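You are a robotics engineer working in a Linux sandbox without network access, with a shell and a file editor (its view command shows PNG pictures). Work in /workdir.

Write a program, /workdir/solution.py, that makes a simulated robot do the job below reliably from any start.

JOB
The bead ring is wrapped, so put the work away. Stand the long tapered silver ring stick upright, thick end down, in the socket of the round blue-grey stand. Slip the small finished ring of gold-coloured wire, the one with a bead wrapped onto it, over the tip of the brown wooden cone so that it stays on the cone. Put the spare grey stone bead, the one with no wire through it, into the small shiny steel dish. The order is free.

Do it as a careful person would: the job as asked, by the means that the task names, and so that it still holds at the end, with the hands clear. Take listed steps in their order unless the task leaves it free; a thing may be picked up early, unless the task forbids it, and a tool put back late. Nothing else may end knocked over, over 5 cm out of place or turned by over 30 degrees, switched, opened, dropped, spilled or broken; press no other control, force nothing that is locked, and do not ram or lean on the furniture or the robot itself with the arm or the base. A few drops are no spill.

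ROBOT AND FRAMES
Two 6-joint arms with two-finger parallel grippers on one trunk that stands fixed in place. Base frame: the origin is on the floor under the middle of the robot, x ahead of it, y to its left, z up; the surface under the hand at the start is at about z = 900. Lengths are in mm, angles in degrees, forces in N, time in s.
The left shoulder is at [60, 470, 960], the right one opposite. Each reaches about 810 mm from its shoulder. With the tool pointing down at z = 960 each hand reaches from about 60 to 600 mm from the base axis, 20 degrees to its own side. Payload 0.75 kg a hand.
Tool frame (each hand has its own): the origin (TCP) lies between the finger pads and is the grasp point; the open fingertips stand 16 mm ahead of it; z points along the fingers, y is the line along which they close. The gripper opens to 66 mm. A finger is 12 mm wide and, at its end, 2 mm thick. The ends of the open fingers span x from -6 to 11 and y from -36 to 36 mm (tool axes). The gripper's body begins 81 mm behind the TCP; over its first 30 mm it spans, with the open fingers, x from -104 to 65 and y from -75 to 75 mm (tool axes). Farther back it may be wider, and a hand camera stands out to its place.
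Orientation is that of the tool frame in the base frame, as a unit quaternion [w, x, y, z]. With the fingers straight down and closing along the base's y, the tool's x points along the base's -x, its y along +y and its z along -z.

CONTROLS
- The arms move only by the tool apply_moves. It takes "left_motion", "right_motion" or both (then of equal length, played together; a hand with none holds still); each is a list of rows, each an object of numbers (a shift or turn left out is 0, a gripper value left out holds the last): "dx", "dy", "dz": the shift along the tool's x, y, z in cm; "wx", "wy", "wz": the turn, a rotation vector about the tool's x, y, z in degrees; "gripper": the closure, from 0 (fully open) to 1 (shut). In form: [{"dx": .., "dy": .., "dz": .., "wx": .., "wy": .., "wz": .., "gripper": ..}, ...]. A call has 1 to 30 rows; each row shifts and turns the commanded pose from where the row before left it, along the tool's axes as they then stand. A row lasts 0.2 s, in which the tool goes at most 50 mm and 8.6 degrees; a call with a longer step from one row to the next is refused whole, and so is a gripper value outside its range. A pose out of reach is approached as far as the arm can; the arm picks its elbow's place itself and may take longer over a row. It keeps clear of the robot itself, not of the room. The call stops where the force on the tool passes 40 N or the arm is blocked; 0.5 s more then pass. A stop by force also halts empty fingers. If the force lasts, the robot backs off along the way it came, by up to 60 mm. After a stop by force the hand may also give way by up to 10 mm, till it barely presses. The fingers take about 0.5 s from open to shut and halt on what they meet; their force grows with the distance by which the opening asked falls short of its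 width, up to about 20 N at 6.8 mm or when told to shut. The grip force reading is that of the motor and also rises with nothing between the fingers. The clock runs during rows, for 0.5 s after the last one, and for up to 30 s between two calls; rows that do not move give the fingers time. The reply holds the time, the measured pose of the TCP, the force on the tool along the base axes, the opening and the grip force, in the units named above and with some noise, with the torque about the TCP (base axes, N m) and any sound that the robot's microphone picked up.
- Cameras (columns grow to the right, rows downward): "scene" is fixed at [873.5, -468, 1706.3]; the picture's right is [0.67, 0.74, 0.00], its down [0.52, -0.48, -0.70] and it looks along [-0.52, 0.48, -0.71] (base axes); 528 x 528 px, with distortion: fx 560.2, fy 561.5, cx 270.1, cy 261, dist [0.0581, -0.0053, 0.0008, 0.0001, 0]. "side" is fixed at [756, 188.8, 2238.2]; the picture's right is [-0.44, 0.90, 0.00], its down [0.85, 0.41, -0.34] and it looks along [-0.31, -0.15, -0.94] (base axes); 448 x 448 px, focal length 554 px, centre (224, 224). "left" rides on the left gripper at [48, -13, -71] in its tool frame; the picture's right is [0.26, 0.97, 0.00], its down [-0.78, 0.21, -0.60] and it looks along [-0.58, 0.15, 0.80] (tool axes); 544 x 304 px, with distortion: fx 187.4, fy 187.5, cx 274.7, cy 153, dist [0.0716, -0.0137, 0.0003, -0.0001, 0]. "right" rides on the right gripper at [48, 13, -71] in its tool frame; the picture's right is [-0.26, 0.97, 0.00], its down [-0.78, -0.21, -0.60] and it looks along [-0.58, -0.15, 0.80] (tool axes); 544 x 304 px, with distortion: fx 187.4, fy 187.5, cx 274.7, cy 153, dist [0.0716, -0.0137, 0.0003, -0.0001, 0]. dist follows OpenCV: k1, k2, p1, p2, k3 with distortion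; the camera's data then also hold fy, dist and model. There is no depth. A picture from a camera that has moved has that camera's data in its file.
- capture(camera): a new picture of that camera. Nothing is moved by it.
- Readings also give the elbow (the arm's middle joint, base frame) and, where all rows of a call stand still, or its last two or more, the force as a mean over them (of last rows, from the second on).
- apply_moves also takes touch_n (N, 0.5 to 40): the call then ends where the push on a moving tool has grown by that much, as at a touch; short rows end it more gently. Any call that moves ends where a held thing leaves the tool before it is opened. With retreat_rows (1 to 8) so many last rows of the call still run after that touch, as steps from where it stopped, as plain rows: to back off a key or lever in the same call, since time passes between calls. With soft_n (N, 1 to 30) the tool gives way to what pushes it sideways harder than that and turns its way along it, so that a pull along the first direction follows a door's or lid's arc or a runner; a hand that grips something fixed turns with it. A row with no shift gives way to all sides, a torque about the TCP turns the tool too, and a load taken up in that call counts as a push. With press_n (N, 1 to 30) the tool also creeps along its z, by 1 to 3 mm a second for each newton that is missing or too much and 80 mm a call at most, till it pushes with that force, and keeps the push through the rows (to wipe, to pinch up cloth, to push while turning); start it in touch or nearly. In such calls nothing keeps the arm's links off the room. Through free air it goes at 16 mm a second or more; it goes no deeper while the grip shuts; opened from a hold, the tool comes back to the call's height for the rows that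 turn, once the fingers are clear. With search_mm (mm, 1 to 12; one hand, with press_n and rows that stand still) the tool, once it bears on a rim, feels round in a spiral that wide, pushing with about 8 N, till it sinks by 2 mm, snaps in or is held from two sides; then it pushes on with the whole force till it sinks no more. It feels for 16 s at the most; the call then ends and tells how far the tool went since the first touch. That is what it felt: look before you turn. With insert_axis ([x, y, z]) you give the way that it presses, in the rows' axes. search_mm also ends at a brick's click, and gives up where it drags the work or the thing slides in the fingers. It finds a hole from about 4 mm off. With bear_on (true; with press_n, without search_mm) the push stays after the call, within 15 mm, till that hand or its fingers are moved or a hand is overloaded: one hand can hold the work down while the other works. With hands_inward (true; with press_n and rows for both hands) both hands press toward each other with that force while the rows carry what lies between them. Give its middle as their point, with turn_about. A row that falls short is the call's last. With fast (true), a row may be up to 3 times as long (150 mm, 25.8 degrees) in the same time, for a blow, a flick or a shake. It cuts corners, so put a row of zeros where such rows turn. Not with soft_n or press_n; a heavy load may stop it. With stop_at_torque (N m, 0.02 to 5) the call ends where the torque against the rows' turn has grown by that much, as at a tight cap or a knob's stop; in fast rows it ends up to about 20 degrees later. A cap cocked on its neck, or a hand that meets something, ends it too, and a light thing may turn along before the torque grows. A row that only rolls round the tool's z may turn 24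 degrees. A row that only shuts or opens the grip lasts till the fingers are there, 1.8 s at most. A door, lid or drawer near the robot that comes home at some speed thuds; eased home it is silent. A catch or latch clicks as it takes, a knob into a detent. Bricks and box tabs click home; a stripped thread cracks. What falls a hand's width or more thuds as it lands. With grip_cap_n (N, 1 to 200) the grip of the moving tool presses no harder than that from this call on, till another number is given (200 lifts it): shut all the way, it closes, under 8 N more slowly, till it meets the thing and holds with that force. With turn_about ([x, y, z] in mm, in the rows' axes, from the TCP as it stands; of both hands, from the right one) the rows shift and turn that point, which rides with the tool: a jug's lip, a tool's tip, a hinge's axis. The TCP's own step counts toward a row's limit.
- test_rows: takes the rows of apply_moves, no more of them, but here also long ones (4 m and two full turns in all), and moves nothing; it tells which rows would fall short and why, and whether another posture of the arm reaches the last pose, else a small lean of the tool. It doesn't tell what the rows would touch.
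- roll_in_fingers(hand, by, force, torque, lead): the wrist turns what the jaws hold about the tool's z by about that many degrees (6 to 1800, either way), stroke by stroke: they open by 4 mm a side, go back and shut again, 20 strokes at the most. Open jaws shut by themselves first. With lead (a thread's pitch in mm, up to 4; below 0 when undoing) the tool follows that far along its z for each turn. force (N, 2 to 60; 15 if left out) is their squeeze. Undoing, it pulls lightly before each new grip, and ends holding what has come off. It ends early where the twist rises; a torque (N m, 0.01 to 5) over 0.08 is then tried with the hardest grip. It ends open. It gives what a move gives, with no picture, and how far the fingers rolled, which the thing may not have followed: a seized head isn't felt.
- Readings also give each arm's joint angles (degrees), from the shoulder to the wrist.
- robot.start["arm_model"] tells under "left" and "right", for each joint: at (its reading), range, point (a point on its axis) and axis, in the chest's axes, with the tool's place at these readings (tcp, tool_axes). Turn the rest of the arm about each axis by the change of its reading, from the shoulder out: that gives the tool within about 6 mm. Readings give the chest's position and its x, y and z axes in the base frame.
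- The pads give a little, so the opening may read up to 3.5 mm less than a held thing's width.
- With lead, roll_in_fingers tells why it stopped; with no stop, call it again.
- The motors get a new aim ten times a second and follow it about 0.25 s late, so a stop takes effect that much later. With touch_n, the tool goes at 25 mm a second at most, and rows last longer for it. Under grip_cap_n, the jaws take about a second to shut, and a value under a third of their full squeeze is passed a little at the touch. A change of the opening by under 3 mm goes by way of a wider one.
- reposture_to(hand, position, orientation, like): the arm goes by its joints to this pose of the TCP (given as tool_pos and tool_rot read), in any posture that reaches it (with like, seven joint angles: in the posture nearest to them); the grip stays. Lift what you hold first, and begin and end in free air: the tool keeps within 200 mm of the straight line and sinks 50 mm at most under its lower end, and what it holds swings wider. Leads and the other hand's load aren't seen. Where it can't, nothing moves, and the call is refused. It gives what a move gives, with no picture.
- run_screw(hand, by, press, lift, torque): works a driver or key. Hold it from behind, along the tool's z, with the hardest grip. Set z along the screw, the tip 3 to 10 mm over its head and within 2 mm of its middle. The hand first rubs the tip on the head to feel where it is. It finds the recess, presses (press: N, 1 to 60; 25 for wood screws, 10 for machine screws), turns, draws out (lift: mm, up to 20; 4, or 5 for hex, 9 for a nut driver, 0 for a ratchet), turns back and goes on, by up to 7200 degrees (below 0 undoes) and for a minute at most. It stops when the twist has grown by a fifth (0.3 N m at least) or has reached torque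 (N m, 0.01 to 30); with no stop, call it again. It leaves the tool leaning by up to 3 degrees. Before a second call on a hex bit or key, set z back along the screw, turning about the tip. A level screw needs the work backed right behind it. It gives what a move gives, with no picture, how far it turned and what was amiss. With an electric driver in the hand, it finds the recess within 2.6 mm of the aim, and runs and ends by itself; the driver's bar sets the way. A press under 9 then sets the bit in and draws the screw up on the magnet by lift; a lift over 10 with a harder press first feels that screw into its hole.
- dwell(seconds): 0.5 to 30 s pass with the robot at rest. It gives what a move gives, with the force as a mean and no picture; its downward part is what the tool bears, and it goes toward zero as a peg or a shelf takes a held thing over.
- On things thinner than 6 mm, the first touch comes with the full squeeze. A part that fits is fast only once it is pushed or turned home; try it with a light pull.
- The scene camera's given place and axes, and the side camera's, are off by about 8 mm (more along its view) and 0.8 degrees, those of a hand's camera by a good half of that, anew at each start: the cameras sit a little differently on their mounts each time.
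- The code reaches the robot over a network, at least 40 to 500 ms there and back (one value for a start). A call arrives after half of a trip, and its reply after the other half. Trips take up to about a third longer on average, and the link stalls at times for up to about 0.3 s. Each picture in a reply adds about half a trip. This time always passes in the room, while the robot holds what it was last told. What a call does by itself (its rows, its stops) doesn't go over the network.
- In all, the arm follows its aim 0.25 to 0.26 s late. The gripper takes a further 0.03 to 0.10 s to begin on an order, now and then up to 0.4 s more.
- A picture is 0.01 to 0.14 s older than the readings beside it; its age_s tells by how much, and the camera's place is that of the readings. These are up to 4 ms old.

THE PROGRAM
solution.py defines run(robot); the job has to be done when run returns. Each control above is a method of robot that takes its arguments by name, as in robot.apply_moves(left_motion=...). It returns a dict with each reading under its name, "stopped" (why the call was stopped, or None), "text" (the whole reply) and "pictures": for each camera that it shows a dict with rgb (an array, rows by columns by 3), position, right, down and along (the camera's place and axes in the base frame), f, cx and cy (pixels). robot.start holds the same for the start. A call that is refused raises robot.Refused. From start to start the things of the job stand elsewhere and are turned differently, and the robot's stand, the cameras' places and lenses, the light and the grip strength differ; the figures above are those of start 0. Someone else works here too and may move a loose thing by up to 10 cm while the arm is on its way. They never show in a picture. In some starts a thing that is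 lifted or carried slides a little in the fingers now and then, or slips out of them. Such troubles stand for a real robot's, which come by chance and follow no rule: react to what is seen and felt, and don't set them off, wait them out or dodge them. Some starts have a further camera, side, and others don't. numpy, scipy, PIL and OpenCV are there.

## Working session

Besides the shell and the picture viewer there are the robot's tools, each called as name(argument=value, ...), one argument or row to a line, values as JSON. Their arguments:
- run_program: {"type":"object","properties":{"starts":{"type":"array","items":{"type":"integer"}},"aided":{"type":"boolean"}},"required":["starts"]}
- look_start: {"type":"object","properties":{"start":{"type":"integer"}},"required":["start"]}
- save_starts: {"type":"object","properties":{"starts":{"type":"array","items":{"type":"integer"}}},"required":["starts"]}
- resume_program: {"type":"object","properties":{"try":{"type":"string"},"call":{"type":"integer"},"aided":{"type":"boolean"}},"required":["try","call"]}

Start 0 reads:
time: 0.0
left_tool_pos: [294.1, 197.5, 1115.9]
left_tool_rot: [-0.004, 0.0, 1.0, 0.004]
left_force: [0.3, -0.1, -1.1]
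left_wrist_torque: [-0.05, 0.0, 0.02]
left_finger_gap: 66.0
left_grip_force: 0.1
left_joint angles: [49.3, 1.4, 0.0, 77.6, 0.1, 101.7, 49.2]
left_elbow: [104.7, 420.2, 1256.2]
right_tool_pos: [300.2, -469.8, 1158.2]
right_tool_rot: [-0.003, 0.002, 1.0, 0.0]
right_force: [0.2, -0.8, 0.3]
right_wrist_torque: [-0.02, 0.02, 0.02]
right_finger_gap: 66.0
right_grip_force: 0.0
right_joint angles: [0.0, -19.3, 0.0, 90.8, 0.1, 108.9, 0.2]
right_elbow: [16.4, -467.6, 1260.9]
chest position: [-0.1, -0.0, 960.0]
chest axes: [[1.0, 0.0, 0.0], [0.0, 1.0, 0.0], [0.0, 0.0, 1.0]]
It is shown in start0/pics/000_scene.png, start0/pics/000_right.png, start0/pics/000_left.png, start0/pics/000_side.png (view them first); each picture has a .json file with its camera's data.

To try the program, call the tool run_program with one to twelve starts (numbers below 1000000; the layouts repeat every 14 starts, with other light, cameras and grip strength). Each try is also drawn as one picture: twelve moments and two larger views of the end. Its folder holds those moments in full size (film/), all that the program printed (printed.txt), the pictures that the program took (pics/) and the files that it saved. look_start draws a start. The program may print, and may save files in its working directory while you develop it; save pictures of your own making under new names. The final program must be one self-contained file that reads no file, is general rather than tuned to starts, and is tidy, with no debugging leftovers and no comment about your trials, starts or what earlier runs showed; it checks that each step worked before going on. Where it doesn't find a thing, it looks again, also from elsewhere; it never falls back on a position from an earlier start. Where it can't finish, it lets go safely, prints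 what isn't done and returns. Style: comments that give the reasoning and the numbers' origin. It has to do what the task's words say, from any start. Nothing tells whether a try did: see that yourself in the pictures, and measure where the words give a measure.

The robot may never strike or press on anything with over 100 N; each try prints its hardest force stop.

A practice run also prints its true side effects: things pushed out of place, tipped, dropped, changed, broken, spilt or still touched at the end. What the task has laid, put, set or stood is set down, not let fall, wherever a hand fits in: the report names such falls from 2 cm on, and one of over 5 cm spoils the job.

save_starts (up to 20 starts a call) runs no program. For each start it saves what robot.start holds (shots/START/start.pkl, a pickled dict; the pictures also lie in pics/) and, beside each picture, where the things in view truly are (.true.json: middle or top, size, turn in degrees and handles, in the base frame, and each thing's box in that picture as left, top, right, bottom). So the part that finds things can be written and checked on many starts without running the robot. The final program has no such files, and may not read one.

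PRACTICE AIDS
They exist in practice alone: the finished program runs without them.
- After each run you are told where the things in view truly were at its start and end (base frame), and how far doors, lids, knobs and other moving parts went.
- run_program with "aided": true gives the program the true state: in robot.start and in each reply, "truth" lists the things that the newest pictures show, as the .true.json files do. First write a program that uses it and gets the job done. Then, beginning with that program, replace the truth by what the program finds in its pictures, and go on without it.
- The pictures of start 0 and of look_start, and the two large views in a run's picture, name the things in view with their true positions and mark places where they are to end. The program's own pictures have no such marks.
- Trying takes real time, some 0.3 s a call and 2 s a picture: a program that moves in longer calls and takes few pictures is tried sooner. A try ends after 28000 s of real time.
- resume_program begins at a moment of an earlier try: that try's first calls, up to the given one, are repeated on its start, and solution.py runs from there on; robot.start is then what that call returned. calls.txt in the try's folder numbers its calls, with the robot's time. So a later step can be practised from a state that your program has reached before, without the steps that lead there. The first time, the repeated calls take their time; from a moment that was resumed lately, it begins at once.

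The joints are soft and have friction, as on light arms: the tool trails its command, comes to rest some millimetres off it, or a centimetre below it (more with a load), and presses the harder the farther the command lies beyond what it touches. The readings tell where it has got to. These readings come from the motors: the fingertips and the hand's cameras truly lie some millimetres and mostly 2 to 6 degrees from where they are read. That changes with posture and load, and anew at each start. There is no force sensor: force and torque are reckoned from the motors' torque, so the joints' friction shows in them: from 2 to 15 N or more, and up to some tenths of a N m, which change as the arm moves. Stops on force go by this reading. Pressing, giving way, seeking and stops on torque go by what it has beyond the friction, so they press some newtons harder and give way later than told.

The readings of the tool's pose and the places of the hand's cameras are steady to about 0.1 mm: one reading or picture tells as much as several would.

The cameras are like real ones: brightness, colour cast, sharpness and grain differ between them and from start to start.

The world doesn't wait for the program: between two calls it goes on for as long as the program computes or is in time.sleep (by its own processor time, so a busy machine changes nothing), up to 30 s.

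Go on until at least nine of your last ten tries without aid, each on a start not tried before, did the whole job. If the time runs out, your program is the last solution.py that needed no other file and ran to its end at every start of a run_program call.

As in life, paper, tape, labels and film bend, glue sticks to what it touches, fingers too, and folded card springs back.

```bash
cd /workdir; ls -laR . | head -50; cat start0/pics/*.json; nproc; python3 -c "import cv2, scipy, numpy; print(cv2.__version__, scipy.__version__, numpy.__version__)"; pip list 2>/dev/null
```

```text
.:
total 16
drwxr-xr-x  4 agent agent 4096 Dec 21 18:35 .
drwxr-xr-x 22 root  root  4096 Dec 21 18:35 ..
drwxr-xr-x  2 agent agent 4096 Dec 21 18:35 pics
drwxr-xr-x  3 agent agent 4096 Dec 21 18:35 start0

./pics:
total 8
drwxr-xr-x 2 agent agent 4096 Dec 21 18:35 .
drwxr-xr-x 4 agent agent 4096 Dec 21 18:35 ..

./start0:
total 12
drwxr-xr-x 3 agent agent 4096 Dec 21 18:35 .
drwxr-xr-x 4 agent agent 4096 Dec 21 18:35 ..
drwxr-xr-x 2 agent agent 4096 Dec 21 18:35 pics

./start0/pics:
total 972
drwxr-xr-x 2 agent agent   4096 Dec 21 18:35 .
drwxr-xr-x 3 agent agent   4096 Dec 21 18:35 ..
-rw-r--r-- 1 agent agent    275 Jan  1  1970 000_left.json
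-rw-r--r-- 1 agent agent 201353 Jan  1  1970 000_left.png
-rw-r--r-- 1 agent agent    277 Jan  1  1970 000_right.json
-rw-r--r-- 1 agent agent 189671 Jan  1  1970 000_right.png
-rw-r--r-- 1 agent agent    274 Jan  1  1970 000_scene.json
-rw-r--r-- 1 agent agent 318954 Jan  1  1970 000_scene.png
-rw-r--r-- 1 agent agent    195 Jan  1  1970 000_side.json
-rw-r--r-- 1 agent agent 251549 Jan  1  1970 000_side.png
{"position": [246.2, 184.4, 1187.7], "right": [-0.2533, 0.9673, 0.0116], "down": [0.7807, 0.1974, 0.5929], "along": [0.5713, 0.1592, -0.8052], "f": 187.4, "cx": 274.7, "cy": 153.0, "fy": 187.5, "dist": [0.0716, -0.0137, 0.0003, -0.0001, 0], "model": "radial", "age_s": 0.018}{"position": [252.2, -456.8, 1229.3], "right": [0.2615, 0.9652, 0.0011], "down": [0.7783, -0.2116, 0.5912], "along": [0.5709, -0.1537, -0.8065], "f": 187.4, "cx": 274.7, "cy": 153.0, "fy": 187.5, "dist": [0.0716, -0.0137, 0.0003, -0.0001, 0], "model": "radial", "age_s": 0.045}{"position": [873.5, -468.0, 1706.3], "right": [0.6746, 0.7382, 0.0], "down": [0.5238, -0.4786, -0.7047], "along": [-0.5202, 0.4754, -0.7095], "f": 560.2, "cx": 270.1, "cy": 261.0, "fy": 561.5, "dist": [0.0581, -0.0053, 0.0008, 0.0001, 0], "model": "radial", "age_s": 0.064}{"position": [756.0, 188.8, 2238.2], "right": [-0.4385, 0.8987, 0.0], "down": [0.8452, 0.4124, -0.3398], "along": [-0.3054, -0.149, -0.9405], "f": 554.0, "cx": 224.0, "cy": 224.0, "age_s": 0.116}2
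4.12.0 1.16.1 2.3.5
```

View /workdir/start0/pics/000_scene.png

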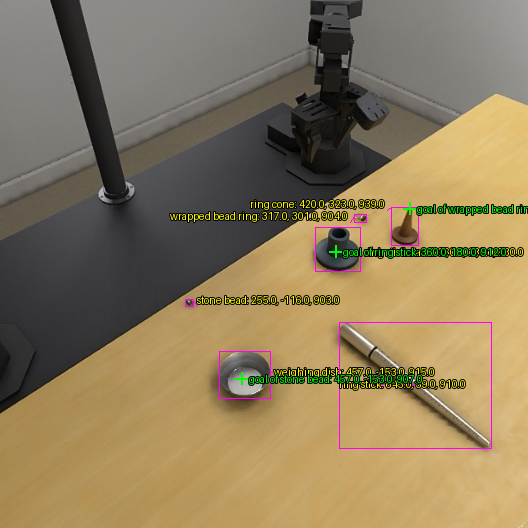

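View /workdir/start0/pics/000_right.png

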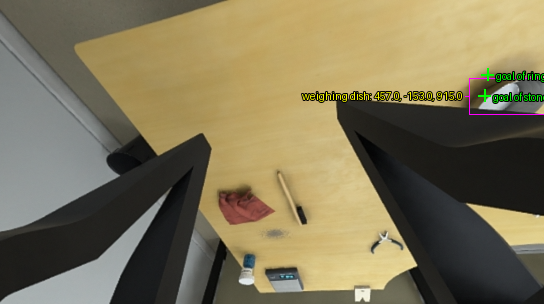

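View /workdir/start0/pics/000_left.png

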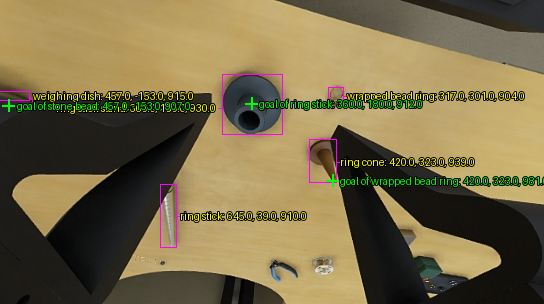

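View /workdir/start0/pics/000_side.png

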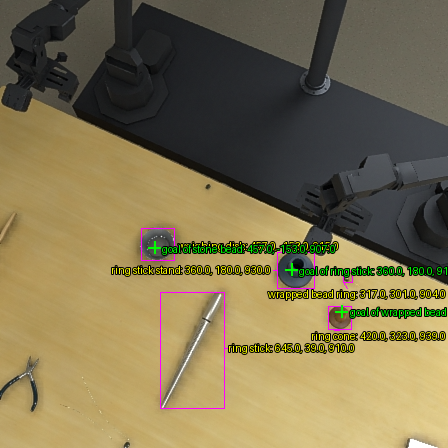

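save_starts(
  starts=[0,1,2,3,4,5,6,7,8,9,10,11,12,13,14,15,16,17,18,19],
)

```text
shots/0: start.pkl, pics/000_scene.true.json, pics/000_right.true.json, pics/000_left.true.json, pics/000_side.true.json
shots/1: start.pkl, pics/000_scene.true.json, pics/000_right.true.json, pics/000_left.true.json, pics/000_side.true.json
shots/2: start.pkl, pics/000_scene.true.json, pics/000_right.true.json, pics/000_left.true.json, pics/000_side.true.json
shots/3: start.pkl, pics/000_scene.true.json, pics/000_right.true.json, pics/000_left.true.json, pics/000_side.true.json
shots/4: start.pkl, pics/000_scene.true.json, pics/000_right.true.json, pics/000_left.true.json, pics/000_side.true.json
shots/5: start.pkl, pics/000_scene.true.json, pics/000_right.true.json, pics/000_left.true.json, pics/000_side.true.json
shots/6: start.pkl, pics/000_scene.true.json, pics/000_right.true.json, pics/000_left.true.json, pics/000_side.true.json
shots/7: start.pkl, pics/000_scene.true.json, pics/000_right.true.json, pics/000_left.true.json, pics/000_side.true.json
shots/8: start.pkl, pics/000_scene.true.json, pics/000_right.true.json, pics/000_left.true.json, pics/000_side.true.json
shots/9: start.pkl, pics/000_scene.true.json, pics/000_right.true.json, pics/000_left.true.json, pics/000_side.true.json
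shots/10: start.pkl, pics/000_scene.true.json, pics/000_right.true.json, pics/000_left.true.json, pics/000_side.true.json
shots/11: start.pkl, pics/000_scene.true.json, pics/000_right.true.json, pics/000_left.true.json, pics/000_side.true.json
shots/12: start.pkl, pics/000_scene.true.json, pics/000_right.true.json, pics/000_left.true.json, pics/000_side.true.json
shots/13: start.pkl, pics/000_scene.true.json, pics/000_right.true.json, pics/000_left.true.json, pics/000_side.true.json
shots/14: start.pkl, pics/000_scene.true.json, pics/000_right.true.json, pics/000_left.true.json, pics/000_side.true.json
shots/15: start.pkl, pics/000_scene.true.json, pics/000_right.true.json, pics/000_left.true.json, pics/000_side.true.json
shots/16: start.pkl, pics/000_scene.true.json, pics/000_right.true.json, pics/000_left.true.json, pics/000_side.true.json
shots/17: start.pkl, pics/000_scene.true.json, pics/000_right.true.json, pics/000_left.true.json, pics/000_side.true.json
shots/18: start.pkl, pics/000_scene.true.json, pics/000_right.true.json, pics/000_left.true.json, pics/000_side.true.json
shots/19: start.pkl, pics/000_scene.true.json, pics/000_right.true.json, pics/000_left.true.json, pics/000_side.true.json
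```

```bash
cd /workdir; cat > lib.py <<'E'
import pickle, json, numpy as np, cv2
def load(s): return pickle.load(open(f'shots/{s}/start.pkl','rb'))
def truth(s,c='scene'): return {t['name']:t for t in json.load(open(f'shots/{s}/pics/000_{c}.true.json'))['things']}
E
python3 -c "
from lib import *
for s in range(20):
    d=load(s); t=truth(s)
    print(s, list(d['pictures']), d['left_tool_pos'], d['right_tool_pos'], d['chest position'], d['pictures']['scene']['position'], d['pictures']['scene']['f'], d['pictures']['left']['f'], d['pictures']['scene']['rgb'].shape)
    for k,v in t.items(): print('    ',k, v.get('centre',v.get('top')), v['size'], v.get('yaw'), v.get('tilt'), v.get('foot_top_z'))
"
python3 -c "
from lib import *
ims=[load(s)['pictures']['scene']['rgb'] for s in range(20)]
for k in range(0,18,6):
    m=np.vstack([np.hstack(ims[k:k+3]),np.hstack(ims[k+3:k+6])])
    cv2.imwrite(f'pics/scene{k}.png',m[...,::-1])
"
```

```text
0 ['scene', 'right', 'left', 'side'] [294.1, 197.5, 1115.9] [300.2, -469.8, 1158.2] [-0.1, -0.0, 960.0] [ 873.5 -468.  1706.3] 560.2 187.4 (528, 528, 3)
     stone bead [255.0, -116.0, 903.0] [15.0, 11.0, 6.0] -6.0 0 [900.0, 906.0]
     weighing dish [457.0, -153.0, 915.0] [84.0, 84.0, 29.0] 130.0 0 [900.0, 929.0]
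     wrapped bead ring [317.0, 301.0, 904.0] [27.0, 21.0, 11.0] 0.0 10 [896.0, 912.0]
     ring cone [420.0, 323.0, 939.0] [54.0, 54.0, 78.0] -112.0 0 [900.0, 978.0]
     ring stick [645.0, 39.0, 910.0] [25.0, 25.0, 290.0] -90.0 92 [891.0, 929.0]
     ring stick stand socket [360.0, 180.0, 912.0] [27.0, 27.0] -90.0 None None
     ring stick stand [360.0, 180.0, 930.0] [90.0, 90.0, 60.0] -90.0 0 [900.0, 960.0]
1 ['scene', 'right', 'left', 'side'] [300.6, 470.5, 1157.4] [336.6, -351.4, 1153.2] [0.0, -0.1, 960.1] [1062.   703.8 1969.2] 590.2 187.4 (528, 528, 3)
     stone bead [285.0, -406.0, 903.0] [15.0, 11.0, 6.0] -43.0 0 [900.0, 906.0]
     weighing dish [469.0, -376.0, 915.0] [84.0, 84.0, 29.0] -32.0 0 [900.0, 929.0]
     wrapped bead ring [369.0, 69.0, 904.0] [27.0, 21.0, 11.0] -59.0 10 [896.0, 912.0]
     ring cone [436.0, 23.0, 939.0] [54.0, 54.0, 78.0] -106.0 0 [900.0, 978.0]
     ring stick [645.0, -211.0, 910.0] [25.0, 25.0, 290.0] -90.0 92 [891.0, 929.0]
     ring stick stand socket [360.0, -70.0, 912.0] [27.0, 27.0] -90.0 None None
     ring stick stand [360.0, -70.0, 930.0] [90.0, 90.0, 60.0] -90.0 0 [900.0, 960.0]
     rawhide mallet [563.0, 541.0, 919.0] [275.0, 76.0, 39.0] 86.0 0 [899.0, 939.0]
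     steel bench block [630.0, 350.0, 909.0] [64.0, 64.0, 19.0] -82.0 0 [900.0, 919.0]
2 ['scene', 'right', 'left', 'side'] [280.0, 76.9, 1114.7] [303.9, -182.7, 1115.1] [0.1, 0.0, 960.1] [-161.3 -654.2 2020.4] 712.5 187.4 (528, 528, 3)
     stone bead [466.0, -262.0, 903.0] [15.0, 11.0, 6.0] 144.0 0 [900.0, 906.0]
     weighing dish [417.0, -363.0, 915.0] [84.0, 84.0, 29.0] 9.0 0 [900.0, 929.0]
     wrapped bead ring [304.0, 69.0, 904.0] [27.0, 21.0, 11.0] 20.0 10 [896.0, 912.0]
     ring cone [471.0, 121.0, 939.0] [54.0, 54.0, 78.0] 177.0 0 [900.0, 978.0]
     ring stick [645.0, -161.0, 910.0] [25.0, 25.0, 290.0] -90.0 92 [891.0, 929.0]
     ring stick stand socket [360.0, -20.0, 912.0] [27.0, 27.0] -90.0 None None
     ring stick stand [360.0, -20.0, 930.0] [90.0, 90.0, 60.0] -90.0 0 [900.0, 960.0]
3 ['scene', 'right', 'left', 'side'] [281.5, 68.7, 1114.8] [344.7, -306.1, 1116.5] [-0.1, 0.0, 960.1] [ 800.8  507.6 1675.2] 427.2 187.4 (528, 528, 3)
     stone bead [388.0, -265.0, 903.0] [15.0, 11.0, 6.0] 177.0 0 [900.0, 906.0]
     weighing dish [457.0, -388.0, 915.0] [84.0, 84.0, 29.0] -176.0 0 [900.0, 929.0]
     wrapped bead ring [273.0, 142.0, 904.0] [27.0, 21.0, 11.0] 138.0 10 [896.0, 912.0]
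     ring cone [438.0, 170.0, 939.0] [54.0, 54.0, 78.0] -166.0 0 [900.0, 978.0]
     ring stick [645.0, -211.0, 910.0] [25.0, 25.0, 290.0] -90.0 92 [891.0, 929.0]
     ring stick stand socket [360.0, -70.0, 912.0] [27.0, 27.0] -90.0 None None
     wire tail [249.0, 129.0, 903.0] [1.0, 35.0, 1.0] 139.0 13 [900.0, 906.0]
     ring stick stand [360.0, -70.0, 930.0] [90.0, 90.0, 60.0] -90.0 0 [900.0, 960.0]
4 ['scene', 'right', 'left', 'side'] [268.3, 112.1, 1115.8] [314.4, -163.2, 1115.8] [0.2, 0.1, 960.0] [ 743.3 -731.6 1516.7] 552.9 187.4 (528, 528, 3)
     stone bead [428.0, -210.0, 903.0] [15.0, 11.0, 6.0] 122.0 0 [900.0, 906.0]
     weighing dish [300.0, -263.0, 915.0] [84.0, 84.0, 29.0] -173.0 0 [900.0, 929.0]
     wrapped bead ring [369.0, 254.0, 904.0] [27.0, 21.0, 11.0] -116.0 10 [896.0, 912.0]
     ring cone [438.0, 187.0, 939.0] [54.0, 54.0, 78.0] 106.0 0 [900.0, 978.0]
     ring stick [645.0, -111.0, 910.0] [25.0, 25.0, 290.0] -90.0 92 [891.0, 929.0]
     ring stick stand socket [360.0, 30.0, 912.0] [27.0, 27.0] -90.0 None None
     ring stick stand [360.0, 30.0, 930.0] [90.0, 90.0, 60.0] -90.0 0 [900.0, 960.0]
5 ['scene', 'right', 'left', 'side'] [283.5, 62.3, 1115.2] [309.0, -173.1, 1115.6] [0.0, 0.0, 960.1] [ 942.2 -135.  1806.8] 510.8 187.4 (528, 528, 3)
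     stone bead [304.0, -139.0, 903.0] [15.0, 11.0, 6.0] -79.0 0 [900.0, 906.0]
     weighing dish [347.0, -366.0, 915.0] [84.0, 84.0, 29.0] 91.0 0 [900.0, 929.0]
     wrapped bead ring [301.0, 119.0, 904.0] [27.0, 21.0, 11.0] 74.0 10 [896.0, 912.0]
     ring cone [424.0, 191.0, 939.0] [54.0, 54.0, 78.0] 7.0 0 [900.0, 978.0]
     ring stick [645.0, -161.0, 910.0] [25.0, 25.0, 290.0] -90.0 92 [891.0, 929.0]
     ring stick stand socket [360.0, -20.0, 912.0] [27.0, 27.0] -90.0 None None
     ring stick stand [360.0, -20.0, 930.0] [90.0, 90.0, 60.0] -90.0 0 [900.0, 960.0]
6 ['scene', 'right', 'left', 'side'] [396.6, 470.8, 1110.6] [292.7, -199.4, 1116.5] [0.1, -0.2, 960.0] [1180.3  314.7 1570.4] 425.5 187.4 (528, 528, 3)
     stone bead [382.0, -163.0, 903.0] [15.0, 11.0, 6.0] 133.0 0 [900.0, 906.0]
     weighing dish [473.0, -393.0, 915.0] [84.0, 84.0, 29.0] -168.0 0 [900.0, 929.0]
     wrapped bead ring [386.0, 133.0, 904.0] [27.0, 21.0, 11.0] -111.0 10 [896.0, 912.0]
     ring cone [481.0, -12.0, 939.0] [54.0, 54.0, 78.0] -1.0 0 [900.0, 978.0]
     ring stick [645.0, -161.0, 910.0] [25.0, 25.0, 290.0] -90.0 92 [891.0, 929.0]
     ring stick stand socket [360.0, -20.0, 912.0] [27.0, 27.0] -90.0 None None
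     ring stick stand [360.0, -20.0, 930.0] [90.0, 90.0, 60.0] -90.0 0 [900.0, 960.0]
     rawhide mallet [563.0, 591.0, 919.0] [275.0, 76.0, 39.0] 86.0 0 [899.0, 939.0]
     steel bench block [630.0, 400.0, 909.0] [64.0, 64.0, 19.0] -82.0 0 [900.0, 919.0]Traceback (most recent call last):
  File "<string>", line 6, in <module>
    for k,v in t.items(): print('    ',k, v.get('centre',v.get('top')), v['size'], v.get('yaw'), v.get('tilt'), v.get('foot_top_z'))
                                                                        ~^^^^^^^^
KeyError: 'size'
```

```bash
cd /workdir; python3 -c "
from lib import *
for s in range(6,20):
    d=load(s); t=truth(s)
    print(s, list(d['pictures']), d['left_tool_pos'], d['right_tool_pos'], d['chest position'], d['pictures']['scene']['position'], d['pictures']['scene']['f'], d['pictures']['left']['f'], d['pictures']['scene']['rgb'].shape)
    for k,v in t.items(): print('    ',k, v.get('centre',v.get('top')), v.get('size'), v.get('yaw'), v.get('tilt'), v.get('foot_top_z'), '' if 'size' in v else v)
"
```

```text
6 ['scene', 'right', 'left', 'side'] [396.6, 470.8, 1110.6] [292.7, -199.4, 1116.5] [0.1, -0.2, 960.0] [1180.3  314.7 1570.4] 425.5 187.4 (528, 528, 3)
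     stone bead [382.0, -163.0, 903.0] [15.0, 11.0, 6.0] 133.0 0 [900.0, 906.0] 
     weighing dish [473.0, -393.0, 915.0] [84.0, 84.0, 29.0] -168.0 0 [900.0, 929.0] 
     wrapped bead ring [386.0, 133.0, 904.0] [27.0, 21.0, 11.0] -111.0 10 [896.0, 912.0] 
     ring cone [481.0, -12.0, 939.0] [54.0, 54.0, 78.0] -1.0 0 [900.0, 978.0] 
     ring stick [645.0, -161.0, 910.0] [25.0, 25.0, 290.0] -90.0 92 [891.0, 929.0] 
     ring stick stand socket [360.0, -20.0, 912.0] [27.0, 27.0] -90.0 None None 
     ring stick stand [360.0, -20.0, 930.0] [90.0, 90.0, 60.0] -90.0 0 [900.0, 960.0] 
     rawhide mallet [563.0, 591.0, 919.0] [275.0, 76.0, 39.0] 86.0 0 [899.0, 939.0] 
     steel bench block [630.0, 400.0, 909.0] [64.0, 64.0, 19.0] -82.0 0 [900.0, 919.0] 
     green ring box lid [720.0, 540.0, 932.0] None None None None {'name': 'green ring box lid', 'centre': [720.0, 540.0, 932.0], 'handles': [[695.0, 540.0, 931.0]], 'moves': 'turns', 'axis': [0.0, 1.0, 0.0], 'pivot': [746.0, 540.0, 924.0], 'now': -0.0, 'shut_open': [0.0, 95.0], 'box': [489, 459, 533, 505]}
     ring box [720.0, 540.0, 912.0] [50.0, 50.0, 24.0] -90.0 0 [900.0, 924.0] 
7 ['scene', 'right', 'left', 'side'] [281.7, 72.4, 1115.1] [301.8, -185.8, 1138.2] [0.0, -0.1, 959.9] [1106.9  -39.9 1638.3] 523.9 187.4 (528, 528, 3)
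     stone bead [441.0, -371.0, 903.0] [15.0, 11.0, 6.0] 132.0 0 [900.0, 906.0] 
     weighing dish [315.0, -342.0, 915.0] [84.0, 84.0, 29.0] 15.0 0 [900.0, 929.0] 
     wrapped bead ring [315.0, 105.0, 904.0] [27.0, 21.0, 11.0] -99.0 10 [896.0, 912.0] 
     ring cone [437.0, 197.0, 939.0] [54.0, 54.0, 78.0] 20.0 0 [900.0, 978.0] 
     ring stick [645.0, -161.0, 910.0] [25.0, 25.0, 290.0] -90.0 92 [891.0, 929.0] 
     ring stick stand socket [360.0, -20.0, 912.0] [27.0, 27.0] -90.0 None None 
     wire tail [339.0, 92.0, 903.0] [1.0, 35.0, 1.0] -97.0 13 [900.0, 906.0] 
     ring stick stand [360.0, -20.0, 930.0] [90.0, 90.0, 60.0] -90.0 0 [900.0, 960.0] 
8 ['scene', 'right', 'left', 'side'] [300.5, 469.9, 1157.5] [312.9, -278.3, 1168.9] [0.0, -0.1, 959.8] [1110.2  293.8 1623.6] 415.9 187.4 (528, 528, 3)
     stone bead [270.0, -311.0, 903.0] [15.0, 11.0, 6.0] -52.0 0 [900.0, 906.0] 
     weighing dish [427.0, -350.0, 915.0] [84.0, 84.0, 29.0] 38.0 0 [900.0, 929.0] 
     wrapped bead ring [268.0, 71.0, 904.0] [27.0, 21.0, 11.0] -129.0 10 [896.0, 912.0] 
     ring cone [470.0, 54.0, 939.0] [54.0, 54.0, 78.0] -41.0 0 [900.0, 978.0] 
     ring stick [645.0, -211.0, 910.0] [25.0, 25.0, 290.0] -90.0 92 [891.0, 929.0] 
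     ring stick stand socket [360.0, -70.0, 912.0] [27.0, 27.0] -90.0 None None 
     ring stick stand [360.0, -70.0, 930.0] [90.0, 90.0, 60.0] -90.0 0 [900.0, 960.0] 
     rawhide mallet [563.0, 541.0, 919.0] [275.0, 76.0, 39.0] 86.0 0 [899.0, 939.0] 
     steel bench block [630.0, 350.0, 909.0] [64.0, 64.0, 19.0] -82.0 0 [900.0, 919.0] 
9 ['scene', 'right', 'left', 'side'] [396.7, 470.1, 1112.0] [308.1, -176.2, 1115.4] [0.1, 0.0, 960.0] [1270.5 -692.5 1728.2] 712.5 187.4 (528, 528, 3)
     stone bead [438.0, -281.0, 903.0] [15.0, 11.0, 6.0] 134.0 0 [900.0, 906.0] 
     weighing dish [309.0, -332.0, 915.0] [84.0, 84.0, 29.0] 85.0 0 [900.0, 929.0] 
     wrapped bead ring [339.0, 165.0, 904.0] [27.0, 21.0, 11.0] 167.0 10 [896.0, 912.0] 
     ring cone [467.0, 85.0, 939.0] [54.0, 54.0, 78.0] 80.0 0 [900.0, 978.0] 
     ring stick [645.0, -161.0, 910.0] [25.0, 25.0, 290.0] -90.0 92 [891.0, 929.0] 
     ring stick stand socket [360.0, -20.0, 912.0] [27.0, 27.0] -90.0 None None 
     ring stick stand [360.0, -20.0, 930.0] [90.0, 90.0, 60.0] -90.0 0 [900.0, 960.0] 
     rawhide mallet [563.0, 591.0, 919.0] [275.0, 76.0, 39.0] 86.0 0 [899.0, 939.0] 
     steel bench block [630.0, 400.0, 909.0] [64.0, 64.0, 19.0] -82.0 0 [900.0, 919.0] 
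     green ring box lid [720.0, 540.0, 932.0] None None None None {'name': 'green ring box lid', 'centre': [720.0, 540.0, 932.0], 'handles': [[695.0, 540.0, 931.0]], 'moves': 'turns', 'axis': [0.0, 1.0, 0.0], 'pivot': [746.0, 540.0, 924.0], 'now': -0.0, 'shut_open': [0.0, 95.0]}
     ring box [720.0, 540.0, 912.0] [50.0, 50.0, 24.0] -90.0 0 [900.0, 924.0] 
10 ['scene', 'right', 'left', 'side'] [267.0, 112.3, 1115.0] [268.2, -110.9, 1115.8] [0.0, 0.0, 960.0] [ 697.6  445.3 1842.6] 460.4 187.4 (528, 528, 3)
     stone bead [360.0, -69.0, 903.0] [15.0, 11.0, 6.0] -169.0 0 [900.0, 906.0] 
     weighing dish [460.0, -332.0, 915.0] [84.0, 84.0, 29.0] -102.0 0 [900.0, 929.0] 
     wrapped bead ring [245.0, 267.0, 904.0] [27.0, 21.0, 11.0] 84.0 10 [896.0, 912.0] 
     ring cone [465.0, 120.0, 939.0] [54.0, 54.0, 78.0] -98.0 0 [900.0, 978.0] 
     ring stick [645.0, -61.0, 910.0] [25.0, 25.0, 290.0] -90.0 92 [891.0, 929.0] 
     ring stick stand socket [360.0, 80.0, 912.0] [27.0, 27.0] -90.0 None None 
     ring stick stand [360.0, 80.0, 930.0] [90.0, 90.0, 60.0] -90.0 0 [900.0, 960.0] 
11 ['scene', 'right', 'left', 'side'] [274.6, 94.3, 1114.7] [295.2, -196.5, 1116.2] [0.0, -0.0, 959.8] [1109.8  186.  1616.6] 561.5 187.4 (528, 528, 3)
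     stone bead [374.0, -233.0, 903.0] [15.0, 11.0, 6.0] -137.0 0 [900.0, 906.0] 
     weighing dish [305.0, -228.0, 915.0] [84.0, 84.0, 29.0] -8.0 0 [900.0, 929.0] 
     wrapped bead ring [262.0, 201.0, 904.0] [27.0, 21.0, 11.0] 58.0 10 [896.0, 912.0] 
     ring cone [481.0, 54.0, 939.0] [54.0, 54.0, 78.0] 80.0 0 [900.0, 978.0] 
     ring stick [645.0, -111.0, 910.0] [25.0, 25.0, 290.0] -90.0 92 [891.0, 929.0] 
     ring stick stand socket [360.0, 30.0, 912.0] [27.0, 27.0] -90.0 None None 
     ring stick stand [360.0, 30.0, 930.0] [90.0, 90.0, 60.0] -90.0 0 [900.0, 960.0] 
12 ['scene', 'right', 'left', 'side'] [288.2, 37.3, 1114.3] [330.2, -257.0, 1116.0] [0.2, -0.2, 960.1] [ 932.1  178.2 1774.8] 486.9 187.4 (528, 528, 3)
     stone bead [372.0, -311.0, 903.0] [15.0, 11.0, 6.0] 133.0 0 [900.0, 906.0] 
     weighing dish [458.0, -371.0, 915.0] [84.0, 84.0, 29.0] -45.0 0 [900.0, 929.0] 
     wrapped bead ring [300.0, 126.0, 904.0] [27.0, 21.0, 11.0] 132.0 10 [896.0, 912.0] 
     ring cone [423.0, 220.0, 939.0] [54.0, 54.0, 78.0] -25.0 0 [900.0, 978.0] 
     ring stick [645.0, -161.0, 910.0] [25.0, 25.0, 290.0] -90.0 92 [891.0, 929.0] 
     ring stick stand socket [360.0, -20.0, 912.0] [27.0, 27.0] -90.0 None None 
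     ring stick stand [360.0, -20.0, 930.0] [90.0, 90.0, 60.0] -90.0 0 [900.0, 960.0] 
13 ['scene', 'right', 'left', 'side'] [282.9, 66.5, 1114.6] [302.2, -185.3, 1116.5] [0.1, 0.2, 960.0] [ 821.2 -581.2 1615.3] 640.6 187.4 (528, 528, 3)
     stone bead [285.0, -99.0, 903.0] [15.0, 11.0, 6.0] -45.0 0 [900.0, 906.0] 
     weighing dish [329.0, -239.0, 915.0] [84.0, 84.0, 29.0] 71.0 0 [900.0, 929.0] 
     wrapped bead ring [282.0, 14.0, 904.0] [27.0, 21.0, 11.0] -162.0 10 [896.0, 912.0] 
     ring cone [416.0, 153.0, 939.0] [54.0, 54.0, 78.0] -112.0 0 [900.0, 978.0] 
     ring stick [645.0, -111.0, 910.0] [25.0, 25.0, 290.0] -90.0 92 [891.0, 929.0] 
     ring stick stand socket [360.0, 30.0, 912.0] [27.0, 27.0] -90.0 None None 
     ring stick stand [360.0, 30.0, 930.0] [90.0, 90.0, 60.0] -90.0 0 [900.0, 960.0] 
14 ['scene', 'right', 'left', 'side'] [288.0, 206.4, 1116.1] [282.3, -67.7, 1115.0] [0.2, 0.1, 959.9] [1025.3 -324.5 2096. ] 712.5 187.4 (528, 528, 3)
     stone bead [255.0, -116.0, 903.0] [15.0, 11.0, 6.0] -6.0 0 [900.0, 906.0] 
     weighing dish [457.0, -153.0, 915.0] [84.0, 84.0, 29.0] 130.0 0 [900.0, 929.0] 
     wrapped bead ring [317.0, 301.0, 904.0] [27.0, 21.0, 11.0] 0.0 10 [896.0, 912.0] 
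     ring cone [420.0, 323.0, 939.0] [54.0, 54.0, 78.0] -112.0 0 [900.0, 978.0] 
     ring stick [645.0, 39.0, 910.0] [25.0, 25.0, 290.0] -90.0 92 [891.0, 929.0] 
     ring stick stand socket [360.0, 180.0, 912.0] [27.0, 27.0] -90.0 None None 
     ring stick stand [360.0, 180.0, 930.0] [90.0, 90.0, 60.0] -90.0 0 [900.0, 960.0] 
15 ['scene', 'right', 'left', 'side'] [300.7, 470.4, 1157.2] [300.1, -292.5, 1163.1] [-0.0, -0.1, 959.9] [ 981.9  617.6 1543. ] 399.7 187.4 (528, 528, 3)
     stone bead [285.0, -406.0, 903.0] [15.0, 11.0, 6.0] -43.0 0 [900.0, 906.0] 
     weighing dish [469.0, -376.0, 915.0] [84.0, 84.0, 29.0] -32.0 0 [900.0, 929.0] 
     wrapped bead ring [369.0, 69.0, 904.0] [27.0, 21.0, 11.0] -59.0 10 [896.0, 912.0] 
     ring cone [436.0, 23.0, 939.0] [54.0, 54.0, 78.0] -107.0 0 [900.0, 978.0] 
     ring stick [645.0, -211.0, 910.0] [25.0, 25.0, 290.0] -90.0 92 [891.0, 929.0] 
     ring stick stand socket [360.0, -70.0, 912.0] [27.0, 27.0] -90.0 None None 
     ring stick stand [360.0, -70.0, 930.0] [90.0, 90.0, 60.0] -90.0 0 [900.0, 960.0] 
     rawhide mallet [563.0, 541.0, 919.0] [275.0, 76.0, 39.0] 86.0 0 [899.0, 939.0] 
     steel bench block [630.0, 350.0, 909.0] [64.0, 64.0, 19.0] -82.0 0 [900.0, 919.0] 
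16 ['scene', 'right', 'left', 'side'] [284.6, 58.9, 1114.2] [278.4, -220.0, 1139.7] [-0.1, 0.1, 960.1] [1169.3 -297.8 1526.7] 578.0 187.4 (528, 528, 3)
     stone bead [466.0, -262.0, 903.0] [15.0, 11.0, 6.0] 144.0 0 [900.0, 906.0] 
     weighing dish [417.0, -363.0, 915.0] [84.0, 84.0, 29.0] 9.0 0 [900.0, 929.0] 
     wrapped bead ring [304.0, 69.0, 904.0] [27.0, 21.0, 11.0] 20.0 10 [896.0, 912.0] 
     ring cone [471.0, 121.0, 939.0] [54.0, 54.0, 78.0] 177.0 0 [900.0, 978.0] 
     ring stick [645.0, -161.0, 910.0] [25.0, 25.0, 290.0] -90.0 92 [891.0, 929.0] 
     ring stick stand socket [360.0, -20.0, 912.0] [27.0, 27.0] -90.0 None None 
     ring stick stand [360.0, -20.0, 930.0] [90.0, 90.0, 60.0] -90.0 0 [900.0, 960.0] 
17 ['scene', 'right', 'left', 'side'] [287.7, 39.0, 1114.1] [284.5, -210.1, 1116.9] [0.0, 0.0, 959.9] [1192.3 -248.8 1572.6] 585.5 187.4 (528, 528, 3)
     stone bead [388.0, -265.0, 903.0] [15.0, 11.0, 6.0] 177.0 0 [900.0, 906.0] 
     weighing dish [457.0, -388.0, 915.0] [84.0, 84.0, 29.0] -176.0 0 [900.0, 929.0] 
     wrapped bead ring [273.0, 142.0, 904.0] [27.0, 21.0, 11.0] 138.0 10 [896.0, 912.0] 
     ring cone [438.0, 170.0, 939.0] [54.0, 54.0, 78.0] -166.0 0 [900.0, 978.0] 
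     ring stick [645.0, -211.0, 910.0] [25.0, 25.0, 290.0] -90.0 92 [891.0, 929.0] 
     ring stick stand socket [360.0, -70.0, 912.0] [27.0, 27.0] -90.0 None None 
     wire tail [249.0, 129.0, 903.0] [1.0, 35.0, 1.0] 139.0 13 [900.0, 906.0] 
     ring stick stand [360.0, -70.0, 930.0] [90.0, 90.0, 60.0] -90.0 0 [900.0, 960.0] 
18 ['scene', 'right', 'left', 'side'] [280.6, 75.1, 1114.7] [270.5, -105.1, 1115.6] [0.0, -0.1, 959.9] [ 532.1 -594.5 1758.1] 449.2 187.4 (528, 528, 3)
     stone bead [428.0, -210.0, 903.0] [15.0, 11.0, 6.0] 122.0 0 [900.0, 906.0] 
     weighing dish [300.0, -263.0, 915.0] [84.0, 84.0, 29.0] -173.0 0 [900.0, 929.0] 
     wrapped bead ring [369.0, 254.0, 904.0] [27.0, 21.0, 11.0] -116.0 10 [896.0, 912.0] 
     ring cone [438.0, 187.0, 939.0] [54.0, 54.0, 78.0] 106.0 0 [900.0, 978.0] 
     ring stick [645.0, -111.0, 910.0] [25.0, 25.0, 290.0] -90.0 92 [891.0, 929.0] 
     ring stick stand socket [360.0, 30.0, 912.0] [27.0, 27.0] -90.0 None None 
     ring stick stand [360.0, 30.0, 930.0] [90.0, 90.0, 60.0] -90.0 0 [900.0, 960.0] 
19 ['scene', 'right', 'left', 'side'] [286.5, 47.0, 1114.9] [259.9, -128.9, 1116.0] [-0.2, -0.1, 960.1] [ 401.1 -790.8 1633.7] 542.4 187.4 (528, 528, 3)
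     stone bead [304.0, -139.0, 903.0] [15.0, 11.0, 6.0] -79.0 0 [900.0, 906.0] 
     weighing dish [347.0, -366.0, 915.0] [84.0, 84.0, 29.0] 91.0 0 [900.0, 929.0] 
     wrapped bead ring [301.0, 119.0, 904.0] [27.0, 21.0, 11.0] 74.0 10 [896.0, 912.0] 
     ring cone [424.0, 191.0, 939.0] [54.0, 54.0, 78.0] 7.0 0 [900.0, 978.0] 
     ring stick [645.0, -161.0, 910.0] [25.0, 25.0, 290.0] -90.0 92 [891.0, 929.0] 
     ring stick stand socket [360.0, -20.0, 912.0] [27.0, 27.0] -90.0 None None 
     ring stick stand [360.0, -20.0, 930.0] [90.0, 90.0, 60.0] -90.0 0 [900.0, 960.0] 
     wire tail [279.0, 135.0, 903.0] [1.0, 35.0, 1.0] 75.0 13 [900.0, 906.0] 
```

View /workdir/pics/scene0.png

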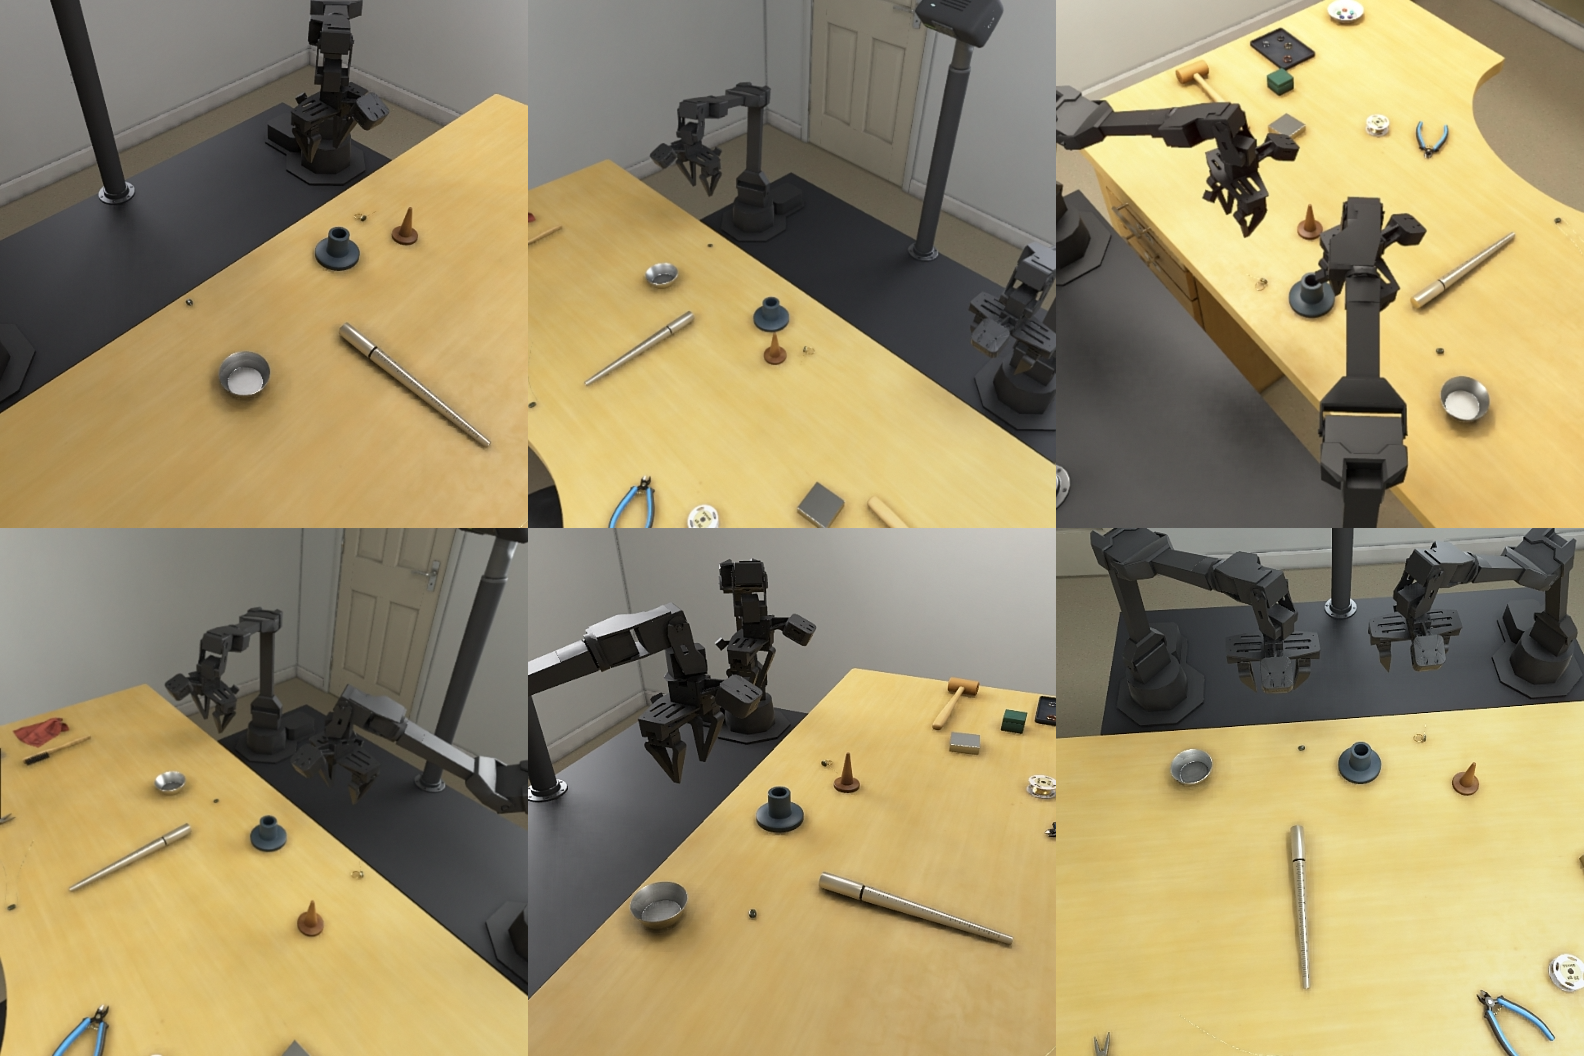

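View /workdir/pics/scene6.png

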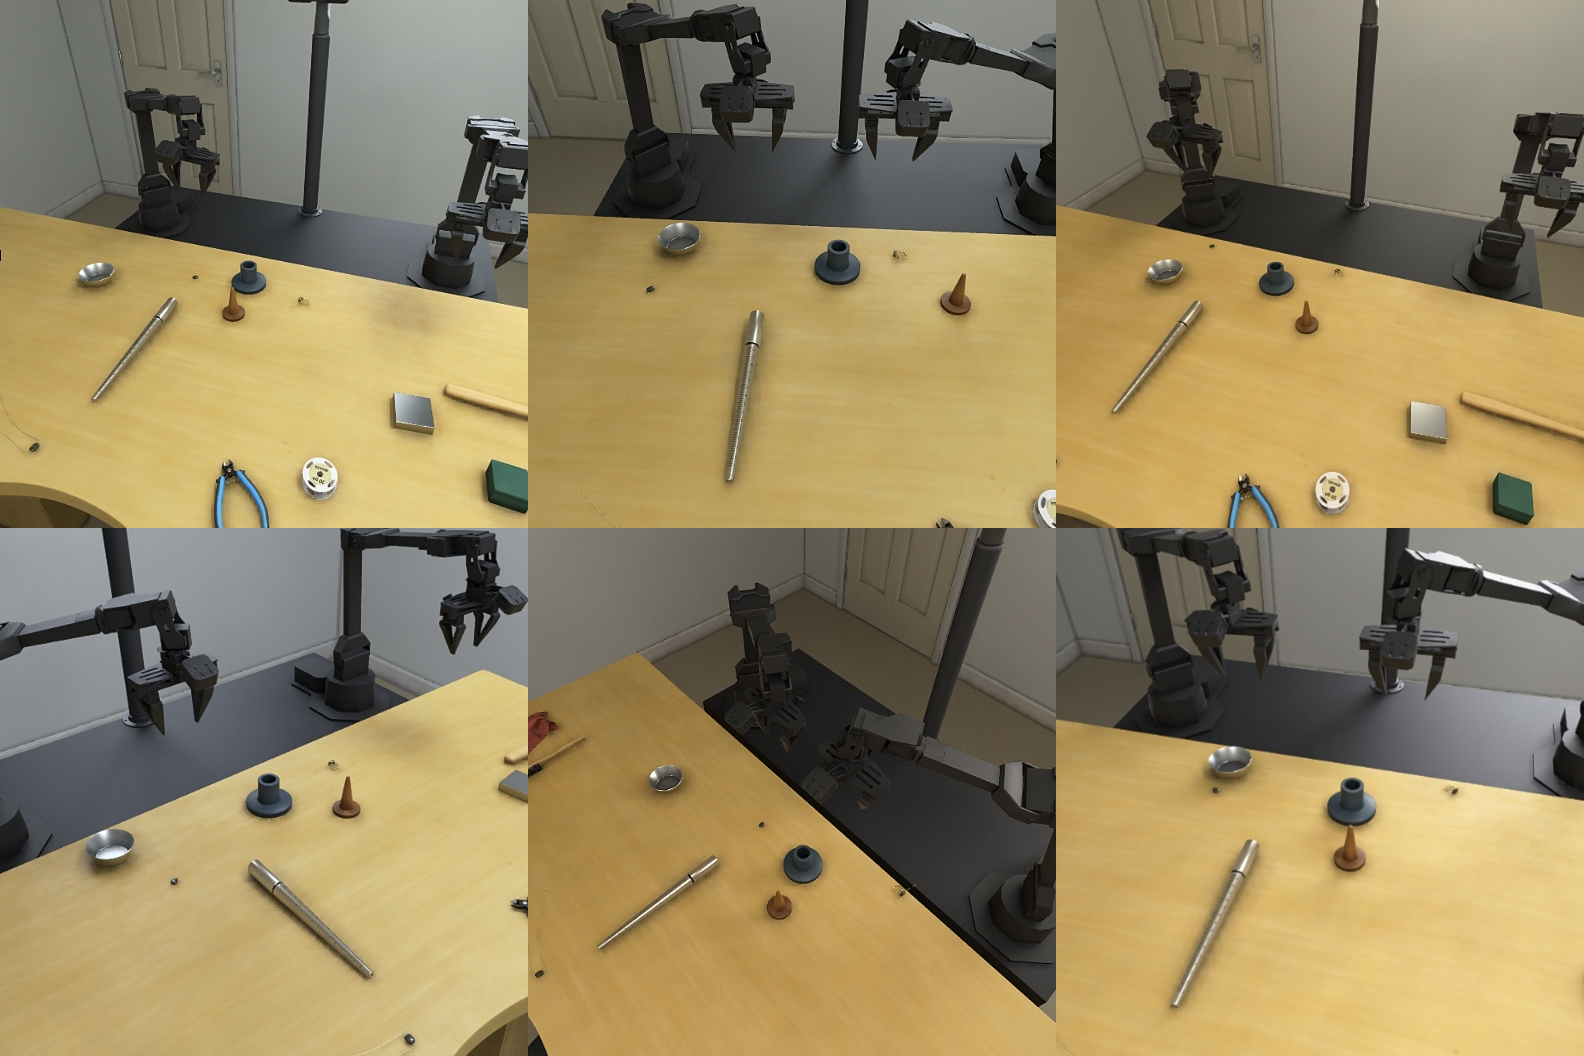

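View /workdir/pics/scene12.png

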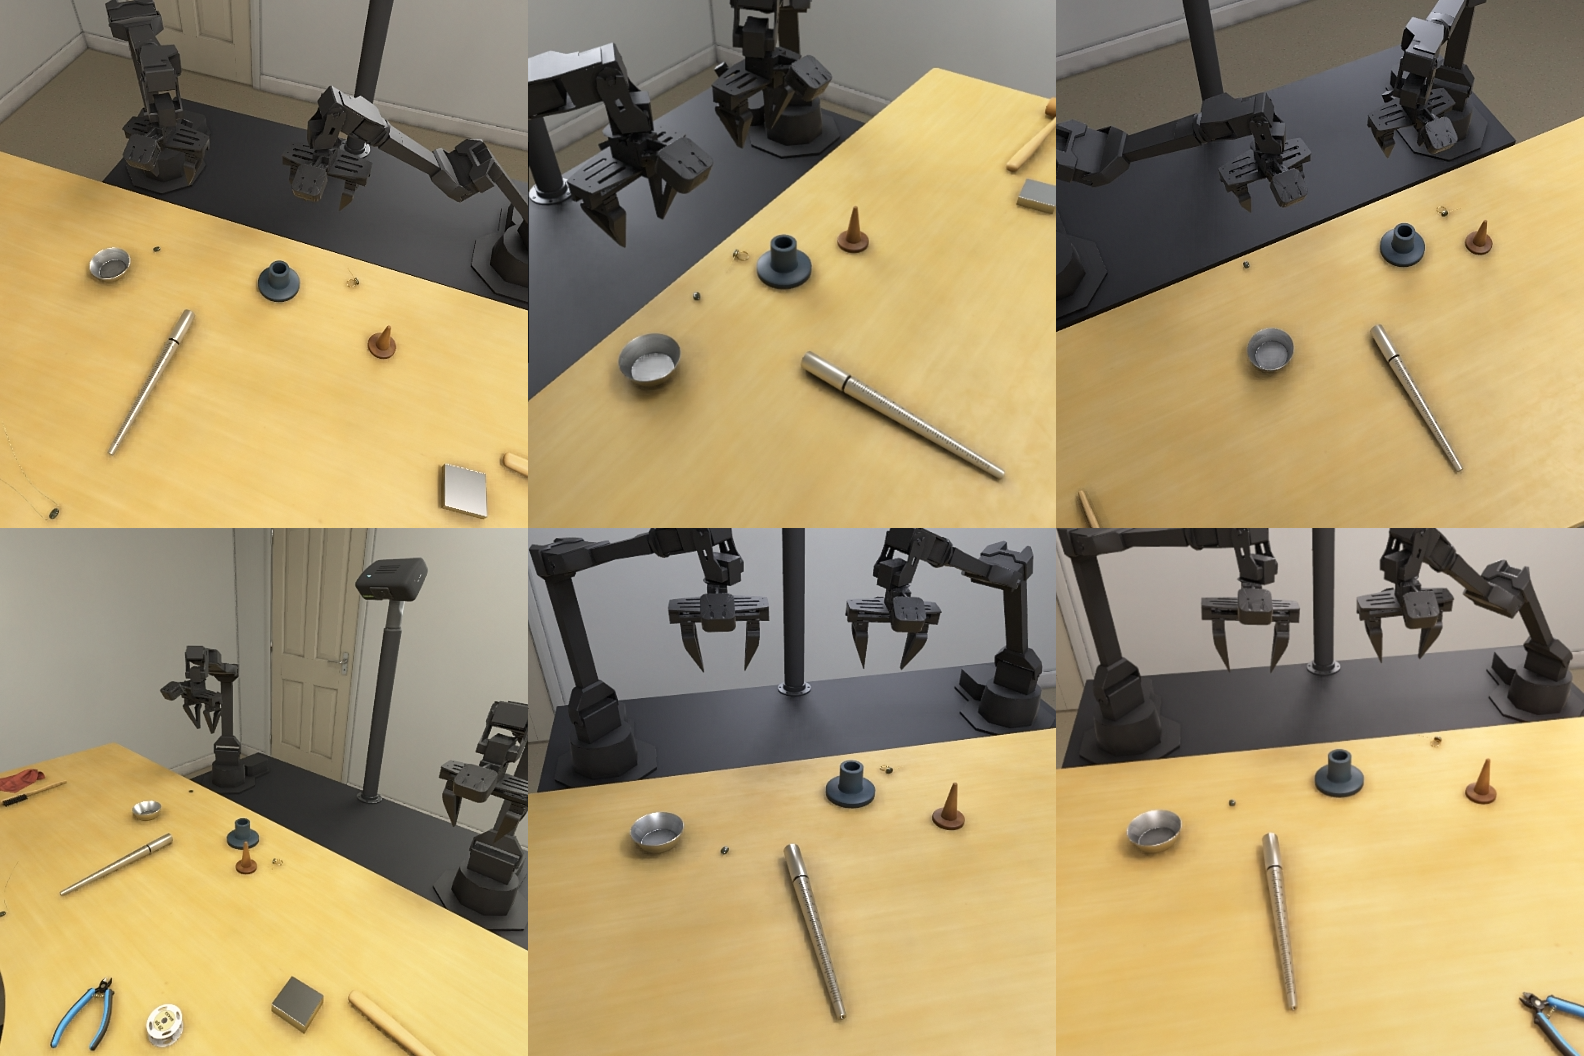

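```bash
cd /workdir; python3 -c "
from lib import *
ims=[np.hstack([load(s)['pictures'][c]['rgb'] for c in ('left','right')]) for s in range(20)]
m=np.hstack([np.vstack(ims[2:6])])
cv2.imwrite('pics/hands.png',m[...,::-1])
ims=[load(s)['pictures']['side']['rgb'] for s in range(20)]
m=np.vstack([np.hstack(ims[k:k+4]) for k in (0,4,8)])
cv2.imwrite('pics/sides.png',m[...,::-1])
# ring crops
cr=[]
for s in range(20):
  for c in ('left','scene'):
    t=truth(s,c).get('wrapped bead ring')
    if t and 'box' in t:
        b=t['box']; x=(b[0]+b[2])//2; y=(b[1]+b[3])//2
        im=cv2.copyMakeBorder(load(s)['pictures'][c]['rgb'],40,40,40,40,0)
        cr.append(cv2.resize(im[y+15:y+65,x+15:x+65],None,fx=5,fy=5,interpolation=cv2.INTER_CUBIC))
print(len(cr))
cv2.imwrite('pics/rings.png',np.vstack([np.hstack(cr[k:k+6]) for k in range(0,24,6)])[...,::-1])
"
```

```text
36
```

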